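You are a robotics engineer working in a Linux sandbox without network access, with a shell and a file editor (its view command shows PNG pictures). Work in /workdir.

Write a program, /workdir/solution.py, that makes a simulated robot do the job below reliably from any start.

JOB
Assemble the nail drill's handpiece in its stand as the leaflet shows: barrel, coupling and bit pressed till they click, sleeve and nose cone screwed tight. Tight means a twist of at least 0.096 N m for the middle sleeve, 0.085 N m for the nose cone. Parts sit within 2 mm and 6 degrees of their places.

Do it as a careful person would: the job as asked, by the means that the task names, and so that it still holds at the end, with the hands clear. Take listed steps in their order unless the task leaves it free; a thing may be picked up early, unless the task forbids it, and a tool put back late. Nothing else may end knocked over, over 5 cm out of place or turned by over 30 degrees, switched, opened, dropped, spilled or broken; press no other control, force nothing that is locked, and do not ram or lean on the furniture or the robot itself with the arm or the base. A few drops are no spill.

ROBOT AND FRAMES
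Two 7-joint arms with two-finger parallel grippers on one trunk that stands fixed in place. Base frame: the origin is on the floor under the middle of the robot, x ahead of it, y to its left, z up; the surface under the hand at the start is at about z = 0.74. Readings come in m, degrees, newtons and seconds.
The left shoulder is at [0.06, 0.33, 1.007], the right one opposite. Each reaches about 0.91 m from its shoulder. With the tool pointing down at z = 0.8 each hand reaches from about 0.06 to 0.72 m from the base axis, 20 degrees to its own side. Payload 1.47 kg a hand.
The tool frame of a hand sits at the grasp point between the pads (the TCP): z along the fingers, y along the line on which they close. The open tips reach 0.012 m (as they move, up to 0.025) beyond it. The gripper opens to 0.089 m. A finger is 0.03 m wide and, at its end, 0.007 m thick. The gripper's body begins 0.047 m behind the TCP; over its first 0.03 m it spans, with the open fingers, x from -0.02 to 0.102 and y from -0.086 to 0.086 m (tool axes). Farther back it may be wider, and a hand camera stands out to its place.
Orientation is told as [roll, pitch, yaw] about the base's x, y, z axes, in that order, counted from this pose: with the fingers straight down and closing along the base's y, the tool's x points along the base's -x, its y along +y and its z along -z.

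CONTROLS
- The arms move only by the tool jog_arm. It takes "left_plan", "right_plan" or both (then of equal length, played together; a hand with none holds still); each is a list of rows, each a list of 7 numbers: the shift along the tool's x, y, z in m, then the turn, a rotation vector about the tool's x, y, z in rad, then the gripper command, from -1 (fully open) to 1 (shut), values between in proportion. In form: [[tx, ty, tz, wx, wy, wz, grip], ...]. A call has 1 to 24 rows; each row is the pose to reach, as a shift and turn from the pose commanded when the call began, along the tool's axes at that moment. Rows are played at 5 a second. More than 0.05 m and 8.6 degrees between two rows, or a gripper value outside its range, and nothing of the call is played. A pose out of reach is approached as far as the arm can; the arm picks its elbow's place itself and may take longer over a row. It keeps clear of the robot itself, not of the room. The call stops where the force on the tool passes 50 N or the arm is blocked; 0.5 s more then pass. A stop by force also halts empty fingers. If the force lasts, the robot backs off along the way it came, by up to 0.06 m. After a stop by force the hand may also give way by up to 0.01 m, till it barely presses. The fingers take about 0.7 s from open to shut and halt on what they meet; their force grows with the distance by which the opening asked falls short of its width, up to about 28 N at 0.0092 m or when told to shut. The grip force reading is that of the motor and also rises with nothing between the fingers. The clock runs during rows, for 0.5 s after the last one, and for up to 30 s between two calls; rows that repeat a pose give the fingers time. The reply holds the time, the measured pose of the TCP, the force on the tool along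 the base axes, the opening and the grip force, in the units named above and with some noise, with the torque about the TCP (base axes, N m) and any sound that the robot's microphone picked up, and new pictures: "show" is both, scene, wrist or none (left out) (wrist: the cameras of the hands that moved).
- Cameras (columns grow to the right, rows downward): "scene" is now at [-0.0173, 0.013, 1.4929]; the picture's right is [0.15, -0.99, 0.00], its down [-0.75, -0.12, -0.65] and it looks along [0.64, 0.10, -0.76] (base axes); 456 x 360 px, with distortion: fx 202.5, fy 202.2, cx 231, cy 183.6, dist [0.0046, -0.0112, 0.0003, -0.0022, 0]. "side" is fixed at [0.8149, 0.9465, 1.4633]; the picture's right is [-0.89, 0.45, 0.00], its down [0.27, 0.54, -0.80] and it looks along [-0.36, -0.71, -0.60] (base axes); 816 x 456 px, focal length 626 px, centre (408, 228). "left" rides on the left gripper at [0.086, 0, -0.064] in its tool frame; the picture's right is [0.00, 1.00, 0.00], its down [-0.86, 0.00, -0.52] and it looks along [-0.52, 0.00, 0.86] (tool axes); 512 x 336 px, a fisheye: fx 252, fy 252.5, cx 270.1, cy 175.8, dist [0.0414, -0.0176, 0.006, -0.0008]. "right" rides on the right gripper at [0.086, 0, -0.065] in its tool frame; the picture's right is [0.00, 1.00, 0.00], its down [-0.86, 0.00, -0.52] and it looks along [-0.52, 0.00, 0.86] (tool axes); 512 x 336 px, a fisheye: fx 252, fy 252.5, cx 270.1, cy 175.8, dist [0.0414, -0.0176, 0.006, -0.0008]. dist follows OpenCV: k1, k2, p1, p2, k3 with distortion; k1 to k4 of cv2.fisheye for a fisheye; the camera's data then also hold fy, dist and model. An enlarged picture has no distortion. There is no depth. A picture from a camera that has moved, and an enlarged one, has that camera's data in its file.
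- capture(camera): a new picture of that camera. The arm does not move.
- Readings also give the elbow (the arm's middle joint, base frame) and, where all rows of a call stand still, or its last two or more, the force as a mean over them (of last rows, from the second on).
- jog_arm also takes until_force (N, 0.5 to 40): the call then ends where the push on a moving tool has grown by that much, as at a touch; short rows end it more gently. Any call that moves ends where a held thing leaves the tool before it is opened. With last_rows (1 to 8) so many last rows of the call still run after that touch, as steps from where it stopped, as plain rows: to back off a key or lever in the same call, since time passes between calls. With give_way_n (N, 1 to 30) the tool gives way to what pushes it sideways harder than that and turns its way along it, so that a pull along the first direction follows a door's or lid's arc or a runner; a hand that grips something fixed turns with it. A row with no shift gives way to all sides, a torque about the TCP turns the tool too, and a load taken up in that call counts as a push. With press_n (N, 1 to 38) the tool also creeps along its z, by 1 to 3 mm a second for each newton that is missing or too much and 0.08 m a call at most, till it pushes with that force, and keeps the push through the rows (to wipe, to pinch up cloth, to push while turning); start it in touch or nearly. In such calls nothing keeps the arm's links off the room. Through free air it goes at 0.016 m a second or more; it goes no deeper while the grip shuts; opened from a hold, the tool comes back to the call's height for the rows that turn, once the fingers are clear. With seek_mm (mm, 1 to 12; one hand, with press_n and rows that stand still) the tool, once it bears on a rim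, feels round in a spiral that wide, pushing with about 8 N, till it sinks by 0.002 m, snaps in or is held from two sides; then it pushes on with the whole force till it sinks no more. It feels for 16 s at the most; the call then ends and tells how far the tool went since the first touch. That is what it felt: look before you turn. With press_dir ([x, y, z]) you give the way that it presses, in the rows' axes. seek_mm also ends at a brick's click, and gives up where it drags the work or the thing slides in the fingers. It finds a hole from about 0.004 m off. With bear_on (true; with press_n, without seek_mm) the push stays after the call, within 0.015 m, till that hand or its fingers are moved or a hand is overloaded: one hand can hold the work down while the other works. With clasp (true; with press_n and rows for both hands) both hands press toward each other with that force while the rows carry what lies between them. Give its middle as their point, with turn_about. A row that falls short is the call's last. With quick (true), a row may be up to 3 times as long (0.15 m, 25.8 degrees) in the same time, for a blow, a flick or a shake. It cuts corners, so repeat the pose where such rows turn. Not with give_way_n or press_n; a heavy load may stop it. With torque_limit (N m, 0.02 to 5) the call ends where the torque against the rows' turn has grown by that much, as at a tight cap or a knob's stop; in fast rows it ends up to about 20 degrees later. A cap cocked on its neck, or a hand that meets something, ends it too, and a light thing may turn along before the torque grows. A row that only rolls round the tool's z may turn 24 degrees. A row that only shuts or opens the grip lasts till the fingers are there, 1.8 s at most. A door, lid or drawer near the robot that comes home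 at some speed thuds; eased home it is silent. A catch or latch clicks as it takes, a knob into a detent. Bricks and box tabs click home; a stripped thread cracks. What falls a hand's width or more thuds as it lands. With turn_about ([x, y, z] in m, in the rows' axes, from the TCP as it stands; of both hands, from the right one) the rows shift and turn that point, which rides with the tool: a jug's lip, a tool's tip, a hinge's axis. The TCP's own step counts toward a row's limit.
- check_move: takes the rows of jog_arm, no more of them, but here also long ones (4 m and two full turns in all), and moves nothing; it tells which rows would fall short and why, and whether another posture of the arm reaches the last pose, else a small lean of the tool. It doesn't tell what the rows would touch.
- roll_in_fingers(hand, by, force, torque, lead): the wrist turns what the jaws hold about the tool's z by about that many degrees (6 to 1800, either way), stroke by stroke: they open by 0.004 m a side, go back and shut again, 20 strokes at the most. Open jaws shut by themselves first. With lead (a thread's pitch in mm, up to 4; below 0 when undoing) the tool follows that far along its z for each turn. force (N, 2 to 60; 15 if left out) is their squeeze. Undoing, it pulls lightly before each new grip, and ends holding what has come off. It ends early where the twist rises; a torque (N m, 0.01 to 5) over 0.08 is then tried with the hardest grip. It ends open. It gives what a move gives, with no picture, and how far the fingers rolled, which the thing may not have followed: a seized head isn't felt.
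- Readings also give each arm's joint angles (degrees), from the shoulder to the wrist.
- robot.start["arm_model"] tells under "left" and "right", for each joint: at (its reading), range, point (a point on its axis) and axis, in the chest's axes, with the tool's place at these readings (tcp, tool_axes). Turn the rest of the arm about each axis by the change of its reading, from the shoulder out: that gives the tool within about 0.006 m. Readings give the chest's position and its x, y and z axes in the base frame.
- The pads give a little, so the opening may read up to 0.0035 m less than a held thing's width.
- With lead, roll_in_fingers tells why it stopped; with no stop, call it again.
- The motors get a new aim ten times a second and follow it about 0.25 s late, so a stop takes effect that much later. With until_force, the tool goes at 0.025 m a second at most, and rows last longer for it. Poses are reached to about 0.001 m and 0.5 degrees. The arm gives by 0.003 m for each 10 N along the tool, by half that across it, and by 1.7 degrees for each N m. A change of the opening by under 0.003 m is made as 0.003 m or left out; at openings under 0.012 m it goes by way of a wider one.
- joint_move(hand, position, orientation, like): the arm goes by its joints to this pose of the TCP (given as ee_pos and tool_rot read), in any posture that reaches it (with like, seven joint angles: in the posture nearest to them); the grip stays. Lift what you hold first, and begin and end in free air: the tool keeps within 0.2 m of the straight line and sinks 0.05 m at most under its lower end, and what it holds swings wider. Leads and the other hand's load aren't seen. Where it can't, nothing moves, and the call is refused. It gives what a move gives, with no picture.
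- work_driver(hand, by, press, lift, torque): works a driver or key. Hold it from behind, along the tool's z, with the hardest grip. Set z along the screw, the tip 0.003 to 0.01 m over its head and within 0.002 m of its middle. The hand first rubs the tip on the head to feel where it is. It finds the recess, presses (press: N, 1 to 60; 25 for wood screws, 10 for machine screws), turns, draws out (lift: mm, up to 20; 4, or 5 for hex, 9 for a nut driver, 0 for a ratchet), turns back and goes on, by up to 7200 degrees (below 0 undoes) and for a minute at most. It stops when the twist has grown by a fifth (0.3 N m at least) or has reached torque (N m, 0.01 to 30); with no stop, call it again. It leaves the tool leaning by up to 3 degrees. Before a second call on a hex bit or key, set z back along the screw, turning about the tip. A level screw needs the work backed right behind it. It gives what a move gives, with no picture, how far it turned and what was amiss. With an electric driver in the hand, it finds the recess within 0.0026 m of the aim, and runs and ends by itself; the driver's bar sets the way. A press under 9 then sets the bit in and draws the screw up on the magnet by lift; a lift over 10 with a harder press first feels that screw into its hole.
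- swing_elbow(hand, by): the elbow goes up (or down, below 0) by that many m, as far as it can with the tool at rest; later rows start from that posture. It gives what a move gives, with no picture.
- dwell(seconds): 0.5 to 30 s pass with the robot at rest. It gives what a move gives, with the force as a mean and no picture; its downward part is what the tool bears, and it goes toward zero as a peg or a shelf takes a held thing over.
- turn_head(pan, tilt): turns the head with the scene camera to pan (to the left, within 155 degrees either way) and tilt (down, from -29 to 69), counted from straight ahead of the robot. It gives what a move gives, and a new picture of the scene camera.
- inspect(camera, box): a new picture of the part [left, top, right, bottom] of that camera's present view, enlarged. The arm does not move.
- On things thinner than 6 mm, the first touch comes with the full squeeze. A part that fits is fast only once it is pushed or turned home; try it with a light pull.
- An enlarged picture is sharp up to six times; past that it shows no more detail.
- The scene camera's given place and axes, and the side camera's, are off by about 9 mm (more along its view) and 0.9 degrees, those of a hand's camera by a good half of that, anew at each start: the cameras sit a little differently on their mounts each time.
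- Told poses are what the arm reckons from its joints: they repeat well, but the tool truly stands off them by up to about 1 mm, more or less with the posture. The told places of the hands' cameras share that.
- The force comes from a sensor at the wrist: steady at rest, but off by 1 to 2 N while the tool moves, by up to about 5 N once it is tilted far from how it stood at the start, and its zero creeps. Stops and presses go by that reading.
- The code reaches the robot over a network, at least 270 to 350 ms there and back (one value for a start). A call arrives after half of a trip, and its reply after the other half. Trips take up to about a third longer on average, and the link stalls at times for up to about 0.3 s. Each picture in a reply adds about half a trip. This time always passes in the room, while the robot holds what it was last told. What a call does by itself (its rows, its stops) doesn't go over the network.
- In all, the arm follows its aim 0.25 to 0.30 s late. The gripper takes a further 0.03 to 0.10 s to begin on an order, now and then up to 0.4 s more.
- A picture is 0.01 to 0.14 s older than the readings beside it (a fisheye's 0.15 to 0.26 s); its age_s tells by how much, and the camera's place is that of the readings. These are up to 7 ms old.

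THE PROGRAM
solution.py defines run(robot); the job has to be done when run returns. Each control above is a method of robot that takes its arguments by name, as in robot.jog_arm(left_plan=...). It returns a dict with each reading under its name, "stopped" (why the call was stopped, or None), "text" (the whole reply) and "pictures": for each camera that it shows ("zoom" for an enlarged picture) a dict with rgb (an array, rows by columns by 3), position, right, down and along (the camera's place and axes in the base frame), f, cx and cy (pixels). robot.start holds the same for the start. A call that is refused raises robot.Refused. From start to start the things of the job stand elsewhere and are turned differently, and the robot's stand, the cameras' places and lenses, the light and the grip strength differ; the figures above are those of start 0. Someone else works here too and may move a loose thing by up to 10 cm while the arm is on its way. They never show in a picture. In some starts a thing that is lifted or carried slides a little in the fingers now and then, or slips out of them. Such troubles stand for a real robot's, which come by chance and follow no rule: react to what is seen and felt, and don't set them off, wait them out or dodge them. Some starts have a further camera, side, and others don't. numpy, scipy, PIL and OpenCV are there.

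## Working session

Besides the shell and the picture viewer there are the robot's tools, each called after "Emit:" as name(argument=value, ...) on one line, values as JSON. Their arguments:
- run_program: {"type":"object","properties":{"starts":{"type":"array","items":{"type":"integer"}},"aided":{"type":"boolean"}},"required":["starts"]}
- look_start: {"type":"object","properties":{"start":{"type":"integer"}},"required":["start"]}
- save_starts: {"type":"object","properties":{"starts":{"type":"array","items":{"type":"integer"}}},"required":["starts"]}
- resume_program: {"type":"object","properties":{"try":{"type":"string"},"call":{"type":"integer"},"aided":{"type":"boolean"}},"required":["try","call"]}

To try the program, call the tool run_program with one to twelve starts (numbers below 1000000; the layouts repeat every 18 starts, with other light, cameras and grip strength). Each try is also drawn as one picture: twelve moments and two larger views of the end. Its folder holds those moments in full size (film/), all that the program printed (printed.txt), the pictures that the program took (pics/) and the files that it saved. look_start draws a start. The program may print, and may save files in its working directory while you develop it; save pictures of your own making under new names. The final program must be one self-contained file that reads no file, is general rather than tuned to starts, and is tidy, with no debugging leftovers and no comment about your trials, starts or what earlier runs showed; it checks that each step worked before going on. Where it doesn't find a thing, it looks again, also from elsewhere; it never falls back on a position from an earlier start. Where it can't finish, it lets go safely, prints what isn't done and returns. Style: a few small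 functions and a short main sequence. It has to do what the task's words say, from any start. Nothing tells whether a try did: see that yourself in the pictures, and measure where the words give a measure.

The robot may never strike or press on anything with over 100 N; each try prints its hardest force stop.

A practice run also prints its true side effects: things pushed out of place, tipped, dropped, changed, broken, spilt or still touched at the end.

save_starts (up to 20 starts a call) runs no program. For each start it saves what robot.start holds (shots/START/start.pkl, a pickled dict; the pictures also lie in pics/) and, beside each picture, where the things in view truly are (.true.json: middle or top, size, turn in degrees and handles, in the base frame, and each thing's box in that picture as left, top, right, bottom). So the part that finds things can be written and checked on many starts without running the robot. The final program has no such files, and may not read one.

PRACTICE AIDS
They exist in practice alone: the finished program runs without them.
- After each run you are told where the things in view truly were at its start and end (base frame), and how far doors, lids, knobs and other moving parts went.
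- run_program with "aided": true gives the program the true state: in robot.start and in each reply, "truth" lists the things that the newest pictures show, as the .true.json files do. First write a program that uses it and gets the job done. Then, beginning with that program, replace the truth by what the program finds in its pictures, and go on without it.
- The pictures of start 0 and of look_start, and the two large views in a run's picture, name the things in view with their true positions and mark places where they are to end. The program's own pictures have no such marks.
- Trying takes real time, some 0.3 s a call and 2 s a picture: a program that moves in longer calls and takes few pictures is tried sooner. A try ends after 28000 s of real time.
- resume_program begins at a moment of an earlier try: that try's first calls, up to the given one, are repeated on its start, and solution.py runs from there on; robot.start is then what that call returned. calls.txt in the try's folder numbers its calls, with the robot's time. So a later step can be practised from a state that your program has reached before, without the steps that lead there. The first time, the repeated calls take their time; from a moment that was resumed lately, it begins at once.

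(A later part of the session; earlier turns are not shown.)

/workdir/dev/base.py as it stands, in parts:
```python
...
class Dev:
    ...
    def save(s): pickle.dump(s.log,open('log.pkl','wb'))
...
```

Emit:
run_program(starts=[194,195,196,197,198,199,200,201,202,203,204,205])

```text
start 194: the program ran to its end; ended at 1499 s after 634 calls; force stops 0; side effects: none; picture: runs/049_start194/film.png
truly, at the start (base frame, m): handpiece stand middle [0.61, 0.105, 0.772], turned -108.0 degrees; drill motor middle [0.589, 0.45, 0.774], turned 92.0 degrees; ball bearing middle [0.642, 0.0, 0.76], turned -90.0 degrees; chuck spindle middle [0.642, -0.065, 0.777], turned -90.0 degrees; lock ring middle [0.621, -0.189, 0.754], turned 39.0 degrees; handpiece barrel middle [0.555, 0.373, 0.762], turned 72.0 degrees; shaft coupling middle [0.707, 0.156, 0.746], turned -46.0 degrees; middle sleeve middle [0.671, 0.22, 0.763], turned 177.0 degrees; nose cone middle [0.515, -0.042, 0.763], turned 28.0 degrees; carbide barrel bit middle [0.556, -0.1, 0.769], turned -90.0 degrees; handpiece lesson board middle [0.592, 0.1, 0.755], turned -90.0 degrees; pink t-shirt middle [0.699, -0.317, 0.784], its own corners (two of the hem, then the upper outer ends) [[0.605, -0.325, 0.743], [0.709, -0.299, 0.742], [0.618, -0.446, 0.752], [0.63, -0.258, 0.741]], the middle of its top edge [0.809, -0.349, 0.745], 12% lying open
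truly, at the end (base frame, m): handpiece stand middle [0.61, 0.105, 0.772], turned -108.0 degrees; drill motor middle [0.61, 0.105, 0.813], turned 26.0 degrees; ball bearing middle [0.61, 0.105, 0.886], turned -124.0 degrees; chuck spindle middle [0.609, 0.105, 0.879], turned -91.0 degrees; lock ring middle [0.61, 0.105, 0.868], turned -158.0 degrees; handpiece barrel middle [0.61, 0.105, 0.797], turned 98.0 degrees; shaft coupling middle [0.61, 0.105, 0.848], turned 105.0 degrees; middle sleeve middle [0.61, 0.105, 0.852], turned 167.0 degrees; nose cone middle [0.61, 0.105, 0.892], turned 52.0 degrees; carbide barrel bit middle [0.609, 0.105, 0.914], turned -79.0 degrees; pink t-shirt middle [0.699, -0.317, 0.784], its own corners (two of the hem, then the upper outer ends) [[0.605, -0.325, 0.743], [0.709, -0.299, 0.742], [0.618, -0.446, 0.752], [0.63, -0.258, 0.741]], the middle of its top edge [0.809, -0.349, 0.745], 12% lying open
The handpiece is assembled.

start 195: the program ran to its end; ended at 1885 s after 779 calls; force stops 0; side effects: none; picture: runs/049_start195/film.png
truly, at the start (base frame, m): handpiece stand middle [0.598, 0.012, 0.772], turned -90.0 degrees; drill motor middle [0.616, 0.284, 0.783], turned -46.0 degrees; ball bearing middle [0.638, -0.087, 0.76], turned -90.0 degrees; chuck spindle middle [0.638, -0.152, 0.777], turned -90.0 degrees; lock ring middle [0.537, -0.088, 0.758], turned 148.0 degrees; handpiece barrel middle [0.735, 0.268, 0.753], turned 176.0 degrees; shaft coupling middle [0.675, -0.011, 0.755], turned -158.0 degrees; middle sleeve middle [0.724, 0.127, 0.754], turned -145.0 degrees; nose cone middle [0.521, 0.178, 0.763], turned -162.0 degrees; carbide barrel bit middle [0.552, -0.188, 0.769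], turned -90.0 degrees; handpiece lesson board middle [0.588, 0.012, 0.755], turned -90.0 degrees; pink t-shirt middle [0.699, -0.417, 0.784], its own corners (two of the hem, then the upper outer ends) [[0.605, -0.425, 0.743], [0.709, -0.399, 0.742], [0.618, -0.546, 0.752], [0.63, -0.358, 0.741]], the middle of its top edge [0.809, -0.449, 0.745], 12% lying open
truly, at the end (base frame, m): handpiece stand middle [0.598, 0.012, 0.772], turned -90.0 degrees; drill motor middle [0.597, 0.012, 0.813], turned -119.0 degrees; ball bearing middle [0.597, 0.012, 0.886], turned -60.0 degrees; chuck spindle middle [0.597, 0.012, 0.88], turned -50.0 degrees; lock ring middle [0.597, 0.013, 0.868], turned 150.0 degrees; handpiece barrel middle [0.598, 0.012, 0.797], turned 74.0 degrees; shaft coupling middle [0.597, 0.012, 0.848], turned -124.0 degrees; middle sleeve middle [0.597, 0.012, 0.852], turned -120.0 degrees; nose cone middle [0.597, 0.012, 0.892], turned 160.0 degrees; carbide barrel bit middle [0.597, 0.013, 0.915], turned 158.0 degrees; pink t-shirt middle [0.699, -0.417, 0.784], its own corners (two of the hem, then the upper outer ends) [[0.605, -0.425, 0.743], [0.709, -0.399, 0.742], [0.618, -0.546, 0.752], [0.63, -0.358, 0.741]], the middle of its top edge [0.809, -0.449, 0.745], 12% lying open
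truly, parts that move: red desk lamp lower arm turns from -35 (shut) to 35 (open) degrees: 0 at the start, 0 to 0 on the way, 0 at the end; red desk lamp swivel turns from -150 (shut) to 150 (open) degrees: -0 at the start, -0 to -0 on the way, -0 at the end; television remote next button slides from 0 (shut) to 2 (open) mm: -0 at the start, -0 to -0 on the way, -0 at the end
Trouble: the barrel is not where it was.
The handpiece is assembled.

start 196: the program ran to its end; ended at 1585 s after 659 calls; force stops 0; side effects: none; picture: runs/049_start196/film.png
truly, at the start (base frame, m): handpiece stand middle [0.602, 0.0, 0.772], turned -90.0 degrees; drill motor middle [0.602, 0.364, 0.774], turned 121.0 degrees; ball bearing middle [0.642, -0.1, 0.76], turned -90.0 degrees; chuck spindle middle [0.642, -0.165, 0.777], turned -90.0 degrees; lock ring middle [0.678, -0.246, 0.758], turned 178.0 degrees; handpiece barrel middle [0.619, 0.268, 0.762], turned -104.0 degrees; shaft coupling middle [0.682, 0.216, 0.755], turned 130.0 degrees; middle sleeve middle [0.707, 0.113, 0.758], turned -33.0 degrees; nose cone middle [0.455, 0.144, 0.751], turned -36.0 degrees; carbide barrel bit middle [0.556, -0.2, 0.769], turned -90.0 degrees; handpiece lesson board middle [0.592, 0.0, 0.755], turned -90.0 degrees; pink t-shirt middle [0.699, -0.417, 0.784], its own corners (two of the hem, then the upper outer ends) [[0.605, -0.425, 0.743], [0.709, -0.399, 0.742], [0.618, -0.546, 0.752], [0.63, -0.358, 0.741]], the middle of its top edge [0.809, -0.449, 0.745], 12% lying open
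truly, at the end (base frame, m): handpiece stand middle [0.602, 0.0, 0.772], turned -90.0 degrees; drill motor middle [0.602, 0.0, 0.813], turned 87.0 degrees; ball bearing middle [0.603, 0.0, 0.886], turned -39.0 degrees; chuck spindle middle [0.602, 0.001, 0.88], turned -63.0 degrees; lock ring middle [0.602, 0.0, 0.868], turned -159.0 degrees; handpiece barrel middle [0.602, 0.0, 0.797], turned 100.0 degrees; shaft coupling middle [0.602, 0.0, 0.848], turned 118.0 degrees; middle sleeve middle [0.602, 0.0, 0.852], turned 144.0 degrees; nose cone middle [0.602, 0.0, 0.892], turned 83.0 degrees; carbide barrel bit middle [0.602, 0.001, 0.915], turned -178.0 degrees; pink t-shirt middle [0.699, -0.417, 0.784], its own corners (two of the hem, then the upper outer ends) [[0.605, -0.425, 0.743], [0.709, -0.399, 0.742], [0.618, -0.546, 0.752], [0.63, -0.358, 0.741]], the middle of its top edge [0.809, -0.449, 0.745], 12% lying open
The handpiece is assembled.

start 197: the program ran to its end; ended at 1480 s after 634 calls; force stops 0; side effects: none; picture: runs/049_start197/film.png
truly, at the start (base frame, m): handpiece stand middle [0.671, -0.001, 0.772], turned -90.0 degrees; drill motor middle [0.752, 0.292, 0.774], turned 107.0 degrees; ball bearing middle [0.711, -0.101, 0.76], turned -90.0 degrees; chuck spindle middle [0.711, -0.166, 0.777], turned -90.0 degrees; lock ring middle [0.578, -0.028, 0.758], turned -1.0 degrees; handpiece barrel middle [0.63, 0.242, 0.762], turned -76.0 degrees; shaft coupling middle [0.661, 0.079, 0.755], turned -48.0 degrees; middle sleeve middle [0.674, 0.123, 0.763], turned -88.0 degrees; nose cone middle [0.582, -0.075, 0.763], turned 162.0 degrees; carbide barrel bit middle [0.625, -0.201, 0.769], turned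 -90.0 degrees; handpiece lesson board middle [0.661, -0.001, 0.755], turned -90.0 degrees
truly, at the end (base frame, m): handpiece stand middle [0.671, -0.001, 0.772], turned -90.0 degrees; drill motor middle [0.671, -0.001, 0.814], turned 84.0 degrees; ball bearing middle [0.672, -0.001, 0.886], turned -64.0 degrees; chuck spindle middle [0.672, -0.001, 0.88], turned -76.0 degrees; lock ring middle [0.671, -0.001, 0.868], turned -25.0 degrees; handpiece barrel middle [0.671, -0.001, 0.797], turned 112.0 degrees; shaft coupling middle [0.671, -0.001, 0.848], turned 80.0 degrees; middle sleeve middle [0.671, -0.001, 0.852], turned 154.0 degrees; nose cone middle [0.671, -0.001, 0.892], turned 174.0 degrees; carbide barrel bit middle [0.672, -0.001, 0.915], turned -50.0 degrees
Trouble: a part slipped out of the fingers.
The handpiece is assembled.

start 198: the program ran to its end; ended at 1599 s after 660 calls; force stops 0; side effects: none; picture: runs/049_start198/film.png
truly, at the start (base frame, m): handpiece stand middle [0.652, 0.15, 0.772], turned -90.0 degrees; drill motor middle [0.617, 0.354, 0.783], turned -39.0 degrees; ball bearing middle [0.692, 0.05, 0.76], turned -90.0 degrees; chuck spindle middle [0.692, -0.015, 0.777], turned -90.0 degrees; lock ring middle [0.735, -0.118, 0.758], turned -78.0 degrees; handpiece barrel middle [0.698, 0.413, 0.762], turned -119.0 degrees; shaft coupling middle [0.735, 0.124, 0.755], turned -99.0 degrees; middle sleeve middle [0.749, 0.228, 0.761], turned -5.0 degrees; nose cone middle [0.699, -0.158, 0.752], turned 168.0 degrees; carbide barrel bit middle [0.606, -0.05, 0.769], turned -90.0 degrees
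truly, at the end (base frame, m): handpiece stand middle [0.651, 0.15, 0.772], turned -90.0 degrees; drill motor middle [0.651, 0.15, 0.813], turned -110.0 degrees; ball bearing middle [0.651, 0.15, 0.886], turned -110.0 degrees; chuck spindle middle [0.651, 0.15, 0.88], turned -108.0 degrees; lock ring middle [0.651, 0.15, 0.868], turned -32.0 degrees; handpiece barrel middle [0.651, 0.15, 0.797], turned 90.0 degrees; shaft coupling middle [0.651, 0.15, 0.848], turned 96.0 degrees; middle sleeve middle [0.651, 0.15, 0.852], turned 106.0 degrees; nose cone middle [0.651, 0.15, 0.892], turned 170.0 degrees; carbide barrel bit middle [0.65, 0.15, 0.915], turned -92.0 degrees
The handpiece is assembled.

start 199: the program ran to its end; ended at 1601 s after 702 calls; force stops 0; side effects: none; picture: runs/049_start199/film.png
truly, at the start (base frame, m): handpiece stand middle [0.663, -0.071, 0.772], turned 0.0 degrees; drill motor middle [0.687, 0.243, 0.774], turned 158.0 degrees; ball bearing middle [0.652, -0.153, 0.76], turned -90.0 degrees; chuck spindle middle [0.652, -0.218, 0.777], turned -90.0 degrees; lock ring middle [0.52, -0.078, 0.758], turned -144.0 degrees; handpiece barrel middle [0.638, 0.285, 0.753], turned 66.0 degrees; shaft coupling middle [0.73, 0.013, 0.746], turned 35.0 degrees; middle sleeve middle [0.609, 0.057, 0.763], turned -47.0 degrees; nose cone middle [0.435, -0.159, 0.751], turned -82.0 degrees; carbide barrel bit middle [0.566, -0.253, 0.769], turned -90.0 degrees; handpiece lesson board middle [0.603, -0.053, 0.755], turned -90.0 degrees; leaflet middle [0.858, 0.051, 0.873], turned -95.0 degrees
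truly, at the end (base frame, m): handpiece stand middle [0.663, -0.071, 0.772], turned 0.0 degrees; drill motor middle [0.663, -0.071, 0.813], turned -177.0 degrees; ball bearing middle [0.663, -0.071, 0.886], turned -82.0 degrees; chuck spindle middle [0.662, -0.071, 0.879], turned -53.0 degrees; lock ring middle [0.663, -0.071, 0.868], turned 72.0 degrees; handpiece barrel middle [0.663, -0.071, 0.797], turned 133.0 degrees; shaft coupling middle [0.663, -0.071, 0.848], turned 77.0 degrees; middle sleeve middle [0.663, -0.071, 0.852], turned -164.0 degrees; nose cone middle [0.663, -0.071, 0.892], turned 127.0 degrees; carbide barrel bit middle [0.662, -0.071, 0.914], turned 139.0 degrees; pink t-shirt middle [0.699, -0.467, 0.784], its own corners (two of the hem, then the upper outer ends) [[0.605, -0.475, 0.743], [0.709, -0.449, 0.742], [0.618, -0.596, 0.752], [0.63, -0.408, 0.741]], the middle of its top edge [0.809, -0.499, 0.745], 12% lying open
Trouble: the middle sleeve is not where it was.
The handpiece is assembled.

start 200: the program ran to its end; ended at 1449 s after 591 calls; force stops 0; side effects: none; picture: runs/049_start200/film.png
truly, at the start (base frame, m): handpiece stand middle [0.602, 0.0, 0.772], turned -90.0 degrees; drill motor middle [0.619, 0.225, 0.783], turned -112.0 degrees; ball bearing middle [0.642, -0.1, 0.76], turned -90.0 degrees; chuck spindle middle [0.642, -0.165, 0.777], turned -90.0 degrees; lock ring middle [0.508, -0.165, 0.758], turned 18.0 degrees; handpiece barrel middle [0.631, 0.323, 0.753], turned -16.0 degrees; shaft coupling middle [0.705, 0.022, 0.749], turned 15.0 degrees; middle sleeve middle [0.71, 0.077, 0.753], turned 11.0 degrees; nose cone middle [0.51, -0.017, 0.763], turned 140.0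 degrees; carbide barrel bit middle [0.556, -0.2, 0.769], turned -90.0 degrees; handpiece lesson board middle [0.592, 0.0, 0.755], turned -90.0 degrees; pink t-shirt middle [0.699, -0.417, 0.784], its own corners (two of the hem, then the upper outer ends) [[0.605, -0.425, 0.743], [0.709, -0.399, 0.742], [0.618, -0.546, 0.752], [0.63, -0.358, 0.741]], the middle of its top edge [0.809, -0.449, 0.745], 12% lying open
truly, at the end (base frame, m): handpiece stand middle [0.601, 0.001, 0.772], turned -90.0 degrees; drill motor middle [0.601, 0.001, 0.813], turned -169.0 degrees; ball bearing middle [0.602, 0.001, 0.886], turned -62.0 degrees; chuck spindle middle [0.601, 0.002, 0.88], turned -70.0 degrees; lock ring middle [0.601, 0.001, 0.868], turned 27.0 degrees; handpiece barrel middle [0.601, 0.001, 0.797], turned 92.0 degrees; shaft coupling middle [0.601, 0.001, 0.848], turned 3.0 degrees; middle sleeve middle [0.601, 0.001, 0.852], turned 35.0 degrees; nose cone middle [0.601, 0.001, 0.892], turned 105.0 degrees; carbide barrel bit middle [0.601, 0.002, 0.915], turned 159.0 degrees; pink t-shirt middle [0.699, -0.417, 0.784], its own corners (two of the hem, then the upper outer ends) [[0.605, -0.425, 0.743], [0.709, -0.399, 0.742], [0.618, -0.546, 0.752], [0.63, -0.358, 0.741]], the middle of its top edge [0.809, -0.449, 0.745], 12% lying open
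The handpiece is assembled.

start 201: the program ran to its end; ended at 1454 s after 621 calls; force stops 0; side effects: none; picture: runs/049_start201/film.png
truly, at the start (base frame, m): handpiece stand middle [0.596, 0.09, 0.772], turned -17.0 degrees; drill motor middle [0.667, 0.329, 0.783], turned 143.0 degrees; ball bearing middle [0.642, -0.05, 0.76], turned -90.0 degrees; chuck spindle middle [0.642, -0.115, 0.777], turned -90.0 degrees; lock ring middle [0.583, -0.238, 0.754], turned 37.0 degrees; handpiece barrel middle [0.544, 0.398, 0.753], turned 150.0 degrees; shaft coupling middle [0.601, 0.273, 0.755], turned 90.0 degrees; middle sleeve middle [0.737, 0.113, 0.753], turned 14.0 degrees; nose cone middle [0.674, -0.182, 0.763], turned 34.0 degrees; carbide barrel bit middle [0.556, -0.15, 0.769], turned -90.0 degrees; handpiece lesson board middle [0.592, 0.05, 0.755], turned -90.0 degrees; pink t-shirt middle [0.699, -0.367, 0.784], its own corners (two of the hem, then the upper outer ends) [[0.605, -0.375, 0.743], [0.709, -0.349, 0.742], [0.618, -0.496, 0.752], [0.63, -0.308, 0.741]], the middle of its top edge [0.809, -0.399, 0.745], 12% lying open
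truly, at the end (base frame, m): handpiece stand middle [0.596, 0.09, 0.772], turned -17.0 degrees; drill motor middle [0.596, 0.09, 0.813], turned 133.0 degrees; ball bearing middle [0.595, 0.089, 0.886], turned -122.0 degrees; chuck spindle middle [0.595, 0.089, 0.88], turned -95.0 degrees; lock ring middle [0.595, 0.089, 0.868], turned -148.0 degrees; handpiece barrel middle [0.596, 0.09, 0.797], turned 69.0 degrees; shaft coupling middle [0.595, 0.09, 0.848], turned 125.0 degrees; middle sleeve middle [0.596, 0.09, 0.852], turned -70.0 degrees; nose cone middle [0.596, 0.089, 0.892], turned 52.0 degrees; carbide barrel bit middle [0.595, 0.089, 0.914], turned -80.0 degrees; pink t-shirt middle [0.699, -0.367, 0.784], its own corners (two of the hem, then the upper outer ends) [[0.605, -0.375, 0.743], [0.709, -0.349, 0.742], [0.618, -0.496, 0.752], [0.63, -0.308, 0.741]], the middle of its top edge [0.809, -0.399, 0.745], 12% lying open
The handpiece is assembled.

start 202: the program ran to its end; ended at 1545 s after 642 calls; force stops 0; side effects: none; picture: runs/049_start202/film.png
truly, at the start (base frame, m): handpiece stand middle [0.63, -0.005, 0.772], turned -14.0 degrees; drill motor middle [0.673, 0.331, 0.774], turned 31.0 degrees; ball bearing middle [0.642, -0.1, 0.76], turned -90.0 degrees; chuck spindle middle [0.642, -0.165, 0.777], turned -90.0 degrees; lock ring middle [0.62, -0.29, 0.754], turned 91.0 degrees; handpiece barrel middle [0.668, 0.277, 0.762], turned -139.0 degrees; shaft coupling middle [0.706, 0.19, 0.746], turned -162.0 degrees; middle sleeve middle [0.601, 0.224, 0.762], turned 150.0 degrees; nose cone middle [0.505, 0.035, 0.763], turned -122.0 degrees; carbide barrel bit middle [0.556, -0.2, 0.769], turned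 -90.0 degrees; handpiece lesson board middle [0.592, 0.0, 0.755], turned -90.0 degrees; pink t-shirt middle [0.699, -0.417, 0.784], its own corners (two of the hem, then the upper outer ends) [[0.605, -0.425, 0.743], [0.709, -0.399, 0.742], [0.618, -0.546, 0.752], [0.63, -0.358, 0.741]], the middle of its top edge [0.809, -0.449, 0.745], 12% lying open
truly, at the end (base frame, m): handpiece stand middle [0.63, -0.005, 0.772], turned -14.0 degrees; drill motor middle [0.63, -0.005, 0.814], turned 0.0 degrees; ball bearing middle [0.63, -0.005, 0.886], turned -102.0 degrees; chuck spindle middle [0.63, -0.005, 0.88], turned -45.0 degrees; lock ring middle [0.63, -0.005, 0.868], turned -122.0 degrees; handpiece barrel middle [0.63, -0.005, 0.797], turned 110.0 degrees; shaft coupling middle [0.63, -0.005, 0.848], turned 91.0 degrees; middle sleeve middle [0.63, -0.005, 0.852], turned -97.0 degrees; nose cone middle [0.63, -0.004, 0.892], turned -102.0 degrees; carbide barrel bit middle [0.63, -0.004, 0.914], turned 142.0 degrees; pink t-shirt middle [0.699, -0.417, 0.784], its own corners (two of the hem, then the upper outer ends) [[0.605, -0.425, 0.743], [0.709, -0.399, 0.742], [0.618, -0.546, 0.752], [0.63, -0.358, 0.741]], the middle of its top edge [0.809, -0.449, 0.745], 12% lying open
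The handpiece is assembled.

start 203: the program ran to its end; ended at 1521 s after 629 calls; force stops 0; side effects: none; picture: runs/049_start203/film.png
truly, at the start (base frame, m): handpiece stand middle [0.618, 0.033, 0.772], turned 17.0 degrees; drill motor middle [0.548, 0.19, 0.783], turned 145.0 degrees; ball bearing middle [0.643, -0.099, 0.76], turned -89.0 degrees; chuck spindle middle [0.643, -0.164, 0.777], turned -90.0 degrees; lock ring middle [0.639, -0.276, 0.758], turned 98.0 degrees; handpiece barrel middle [0.79, 0.264, 0.753], turned -10.0 degrees; shaft coupling middle [0.588, -0.075, 0.755], turned 174.0 degrees; middle sleeve middle [0.679, 0.172, 0.763], turned -73.0 degrees; nose cone middle [0.572, -0.169, 0.763], turned 165.0 degrees; carbide barrel bit middle [0.559, -0.199, 0.769], turned -89.0 degrees; handpiece lesson board middle [0.592, 0.001, 0.755], turned -90.0 degrees
truly, at the end (base frame, m): handpiece stand middle [0.618, 0.033, 0.772], turned 17.0 degrees; drill motor middle [0.618, 0.033, 0.813], turned 68.0 degrees; ball bearing middle [0.617, 0.033, 0.886], turned -40.0 degrees; chuck spindle middle [0.617, 0.033, 0.88], turned -45.0 degrees; lock ring middle [0.617, 0.033, 0.868], turned 156.0 degrees; handpiece barrel middle [0.618, 0.033, 0.797], turned 129.0 degrees; shaft coupling middle [0.618, 0.033, 0.848], turned -137.0 degrees; middle sleeve middle [0.618, 0.033, 0.852], turned 102.0 degrees; nose cone middle [0.617, 0.033, 0.892], turned -178.0 degrees; carbide barrel bit middle [0.616, 0.033, 0.914], turned -49.0 degrees; pink t-shirt middle [0.699, -0.417, 0.784], its own corners (two of the hem, then the upper outer ends) [[0.605, -0.425, 0.743], [0.709, -0.399, 0.742], [0.618, -0.546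, 0.752], [0.63, -0.358, 0.741]], the middle of its top edge [0.809, -0.449, 0.745], 12% lying open
The handpiece is assembled.

start 204: the program ran to its end; ended at 1644 s after 684 calls; force stops 0; side effects: none; picture: runs/049_start204/film.png
truly, at the start (base frame, m): handpiece stand middle [0.602, 0.1, 0.772], turned -90.0 degrees; drill motor middle [0.685, 0.341, 0.783], turned -26.0 degrees; ball bearing middle [0.642, 0.0, 0.76], turned -90.0 degrees; chuck spindle middle [0.642, -0.065, 0.777], turned -90.0 degrees; lock ring middle [0.509, 0.005, 0.758], turned -91.0 degrees; handpiece barrel middle [0.597, 0.369, 0.762], turned 13.0 degrees; shaft coupling middle [0.715, 0.08, 0.746], turned 26.0 degrees; middle sleeve middle [0.716, 0.167, 0.754], turned 14.0 degrees; nose cone middle [0.726, -0.145, 0.751], turned -40.0 degrees; carbide barrel bit middle [0.556, -0.1, 0.769], turned -90.0 degrees; handpiece lesson board middle [0.592, 0.1, 0.755], turned -90.0 degrees; pink t-shirt middle [0.699, -0.317, 0.784], its own corners (two of the hem, then the upper outer ends) [[0.605, -0.325, 0.743], [0.709, -0.299, 0.742], [0.618, -0.446, 0.752], [0.63, -0.258, 0.741]], the middle of its top edge [0.809, -0.349, 0.745], 12% lying open
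truly, at the end (base frame, m): handpiece stand middle [0.602, 0.1, 0.772], turned -90.0 degrees; drill motor middle [0.602, 0.1, 0.813], turned -53.0 degrees; ball bearing middle [0.602, 0.1, 0.886], turned -116.0 degrees; chuck spindle middle [0.602, 0.1, 0.88], turned -95.0 degrees; lock ring middle [0.602, 0.1, 0.868], turned -86.0 degrees; handpiece barrel middle [0.602, 0.1, 0.797], turned 131.0 degrees; shaft coupling middle [0.602, 0.1, 0.848], turned 79.0 degrees; middle sleeve middle [0.602, 0.1, 0.852], turned 67.0 degrees; nose cone middle [0.602, 0.1, 0.892], turned -116.0 degrees; carbide barrel bit middle [0.602, 0.1, 0.915], turned -66.0 degrees; pink t-shirt middle [0.699, -0.317, 0.784], its own corners (two of the hem, then the upper outer ends) [[0.605, -0.325, 0.743], [0.709, -0.299, 0.742], [0.618, -0.446, 0.752], [0.63, -0.258, 0.741]], the middle of its top edge [0.809, -0.349, 0.745], 12% lying open
The handpiece is assembled.

start 205: the program ran to its end; ended at 1534 s after 631 calls; force stops 0; side effects: none; picture: runs/049_start205/film.png
truly, at the start (base frame, m): handpiece stand middle [0.602, 0.05, 0.772], turned -90.0 degrees; drill motor middle [0.542, 0.307, 0.783], turned 3.0 degrees; ball bearing middle [0.642, -0.05, 0.76], turned -90.0 degrees; chuck spindle middle [0.642, -0.115, 0.777], turned -90.0 degrees; lock ring middle [0.535, -0.12, 0.758], turned 6.0 degrees; handpiece barrel middle [0.658, 0.351, 0.753], turned 13.0 degrees; shaft coupling middle [0.707, 0.149, 0.746], turned -95.0 degrees; middle sleeve middle [0.618, 0.241, 0.763], turned -86.0 degrees; nose cone middle [0.577, 0.19, 0.763], turned -147.0 degrees; carbide barrel bit middle [0.556, -0.15, 0.769], turned -90.0 degrees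; handpiece lesson board middle [0.592, 0.05, 0.755], turned -90.0 degrees; pink t-shirt middle [0.699, -0.367, 0.784], its own corners (two of the hem, then the upper outer ends) [[0.605, -0.375, 0.743], [0.709, -0.349, 0.742], [0.618, -0.496, 0.752], [0.63, -0.308, 0.741]], the middle of its top edge [0.809, -0.399, 0.745], 12% lying open
truly, at the end (base frame, m): handpiece stand middle [0.602, 0.05, 0.772], turned -90.0 degrees; drill motor middle [0.602, 0.05, 0.813], turned -46.0 degrees; ball bearing middle [0.602, 0.05, 0.886], turned -64.0 degrees; chuck spindle middle [0.602, 0.05, 0.88], turned -89.0 degrees; lock ring middle [0.602, 0.049, 0.868], turned 37.0 degrees; handpiece barrel middle [0.602, 0.05, 0.797], turned 127.0 degrees; shaft coupling middle [0.602, 0.05, 0.848], turned 76.0 degrees; middle sleeve middle [0.602, 0.05, 0.852], turned 174.0 degrees; nose cone middle [0.602, 0.05, 0.892], turned -141.0 degrees; carbide barrel bit middle [0.602, 0.05, 0.915], turned -75.0 degrees; pink t-shirt middle [0.699, -0.367, 0.784], its own corners (two of the hem, then the upper outer ends) [[0.605, -0.375, 0.743], [0.709, -0.349, 0.742], [0.618, -0.496, 0.752], [0.63, -0.308, 0.741]], the middle of its top edge [0.809, -0.399, 0.745], 12% lying open
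Trouble: a part slipped out of the fingers.
The handpiece is assembled.
```

View /workdir/runs/049_start203/film.png

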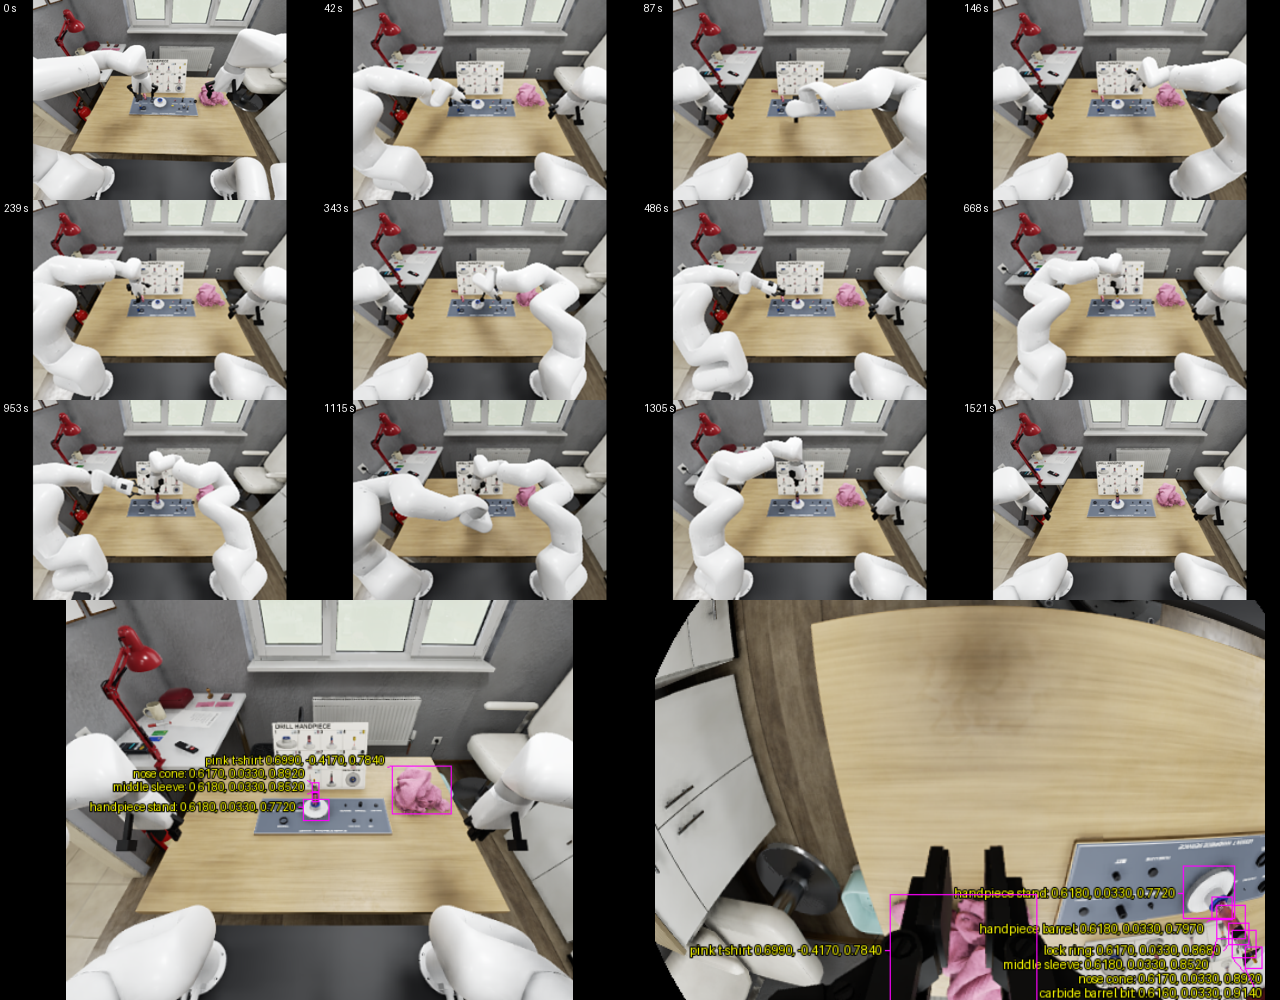

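```bash
cd /workdir && cmp solution.py runs/049_start205/solution.py && cmp solution.py runs/048_start182/solution.py && echo same && cat runs/04[89]_start*/printed.txt | sort | uniq -c && python3 - <<'E'
import glob
from PIL import Image, ImageDraw
ds=sorted(glob.glob('runs/04[89]_start*'))
W=210
sheet=Image.new('RGB',(W*6,W*4))
for i,d in enumerate(ds):
    ps=sorted(glob.glob(d+'/pics/*.png')+glob.glob(d+'/pics/*.jpg'))
    if not ps: print(d,'none'); continue
    im=Image.open(ps[-1]).convert('RGB').resize((W,W))
    ImageDraw.Draw(im).text((3,3),d[-3:]+' '+ps[-1].split('/')[-1],fill=(255,255,0))
    sheet.paste(im,(W*(i%6),W*(i//6)))
sheet.save('/tmp/final_sheet.png')
E
```

```text
same
     24 The handpiece is assembled.
      6 Trouble: a part slipped out of the fingers.
      1 Trouble: the barrel is not where it was.
      1 Trouble: the bearing sits askew.
      1 Trouble: the fingers missed the coupling.
      1 Trouble: the middle sleeve is not where it was.
      1 Trouble: the nose cone is not where it was.
```

View /tmp/final_sheet.png

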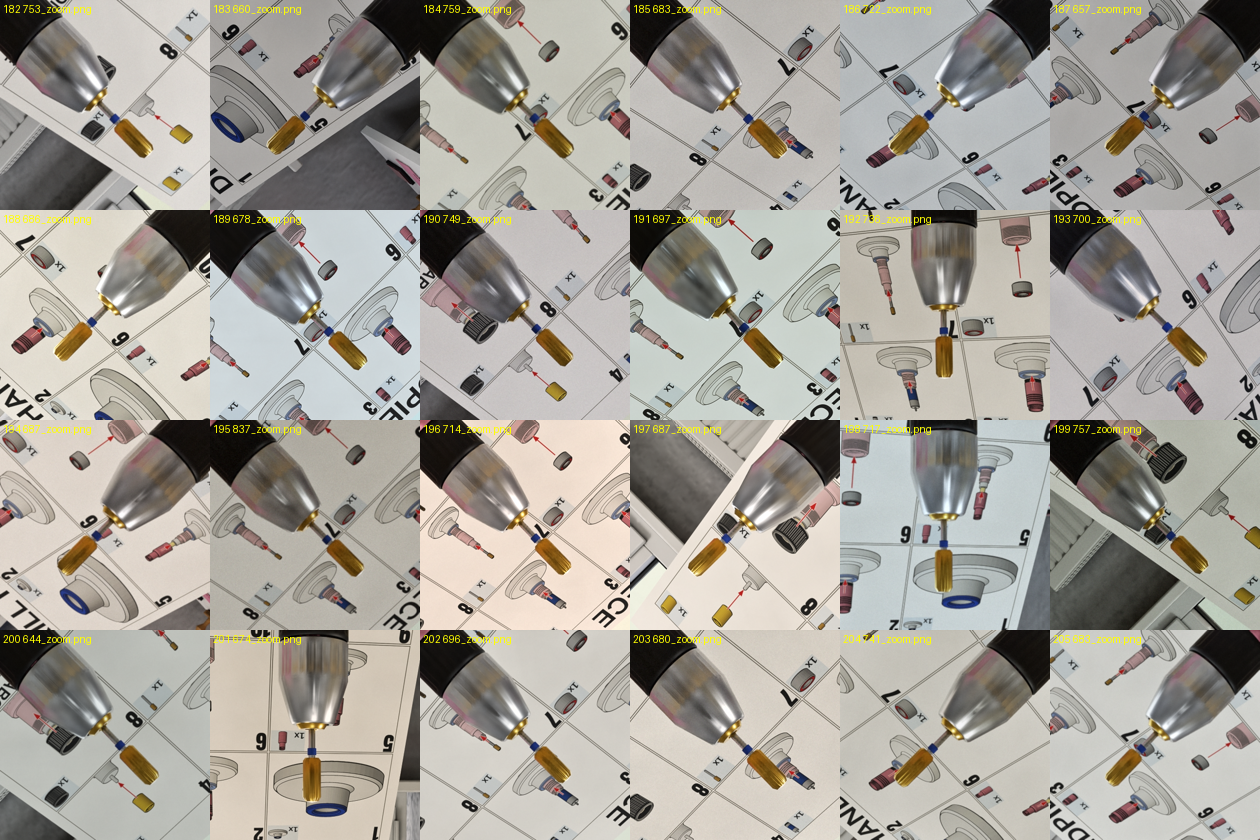

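```bash
cd /workdir && cmp solution.py runs/049_start205/solution.py && echo "solution.py is the tested file" && python3 -c "import solution; print(solution.run)" && grep -nE "print\(|open\(|truth|start [0-9]" solution.py
```

```text
solution.py is the tested file
<function run at 0x7fd89925fce0>
1617:            print(f"Trouble: {trouble}.")
1635:            print(f"Trouble: {trouble}.")
1648:    print("Not fitted: " + ", ".join(part.name for part in undone) if undone else "The handpiece is assembled.")
```

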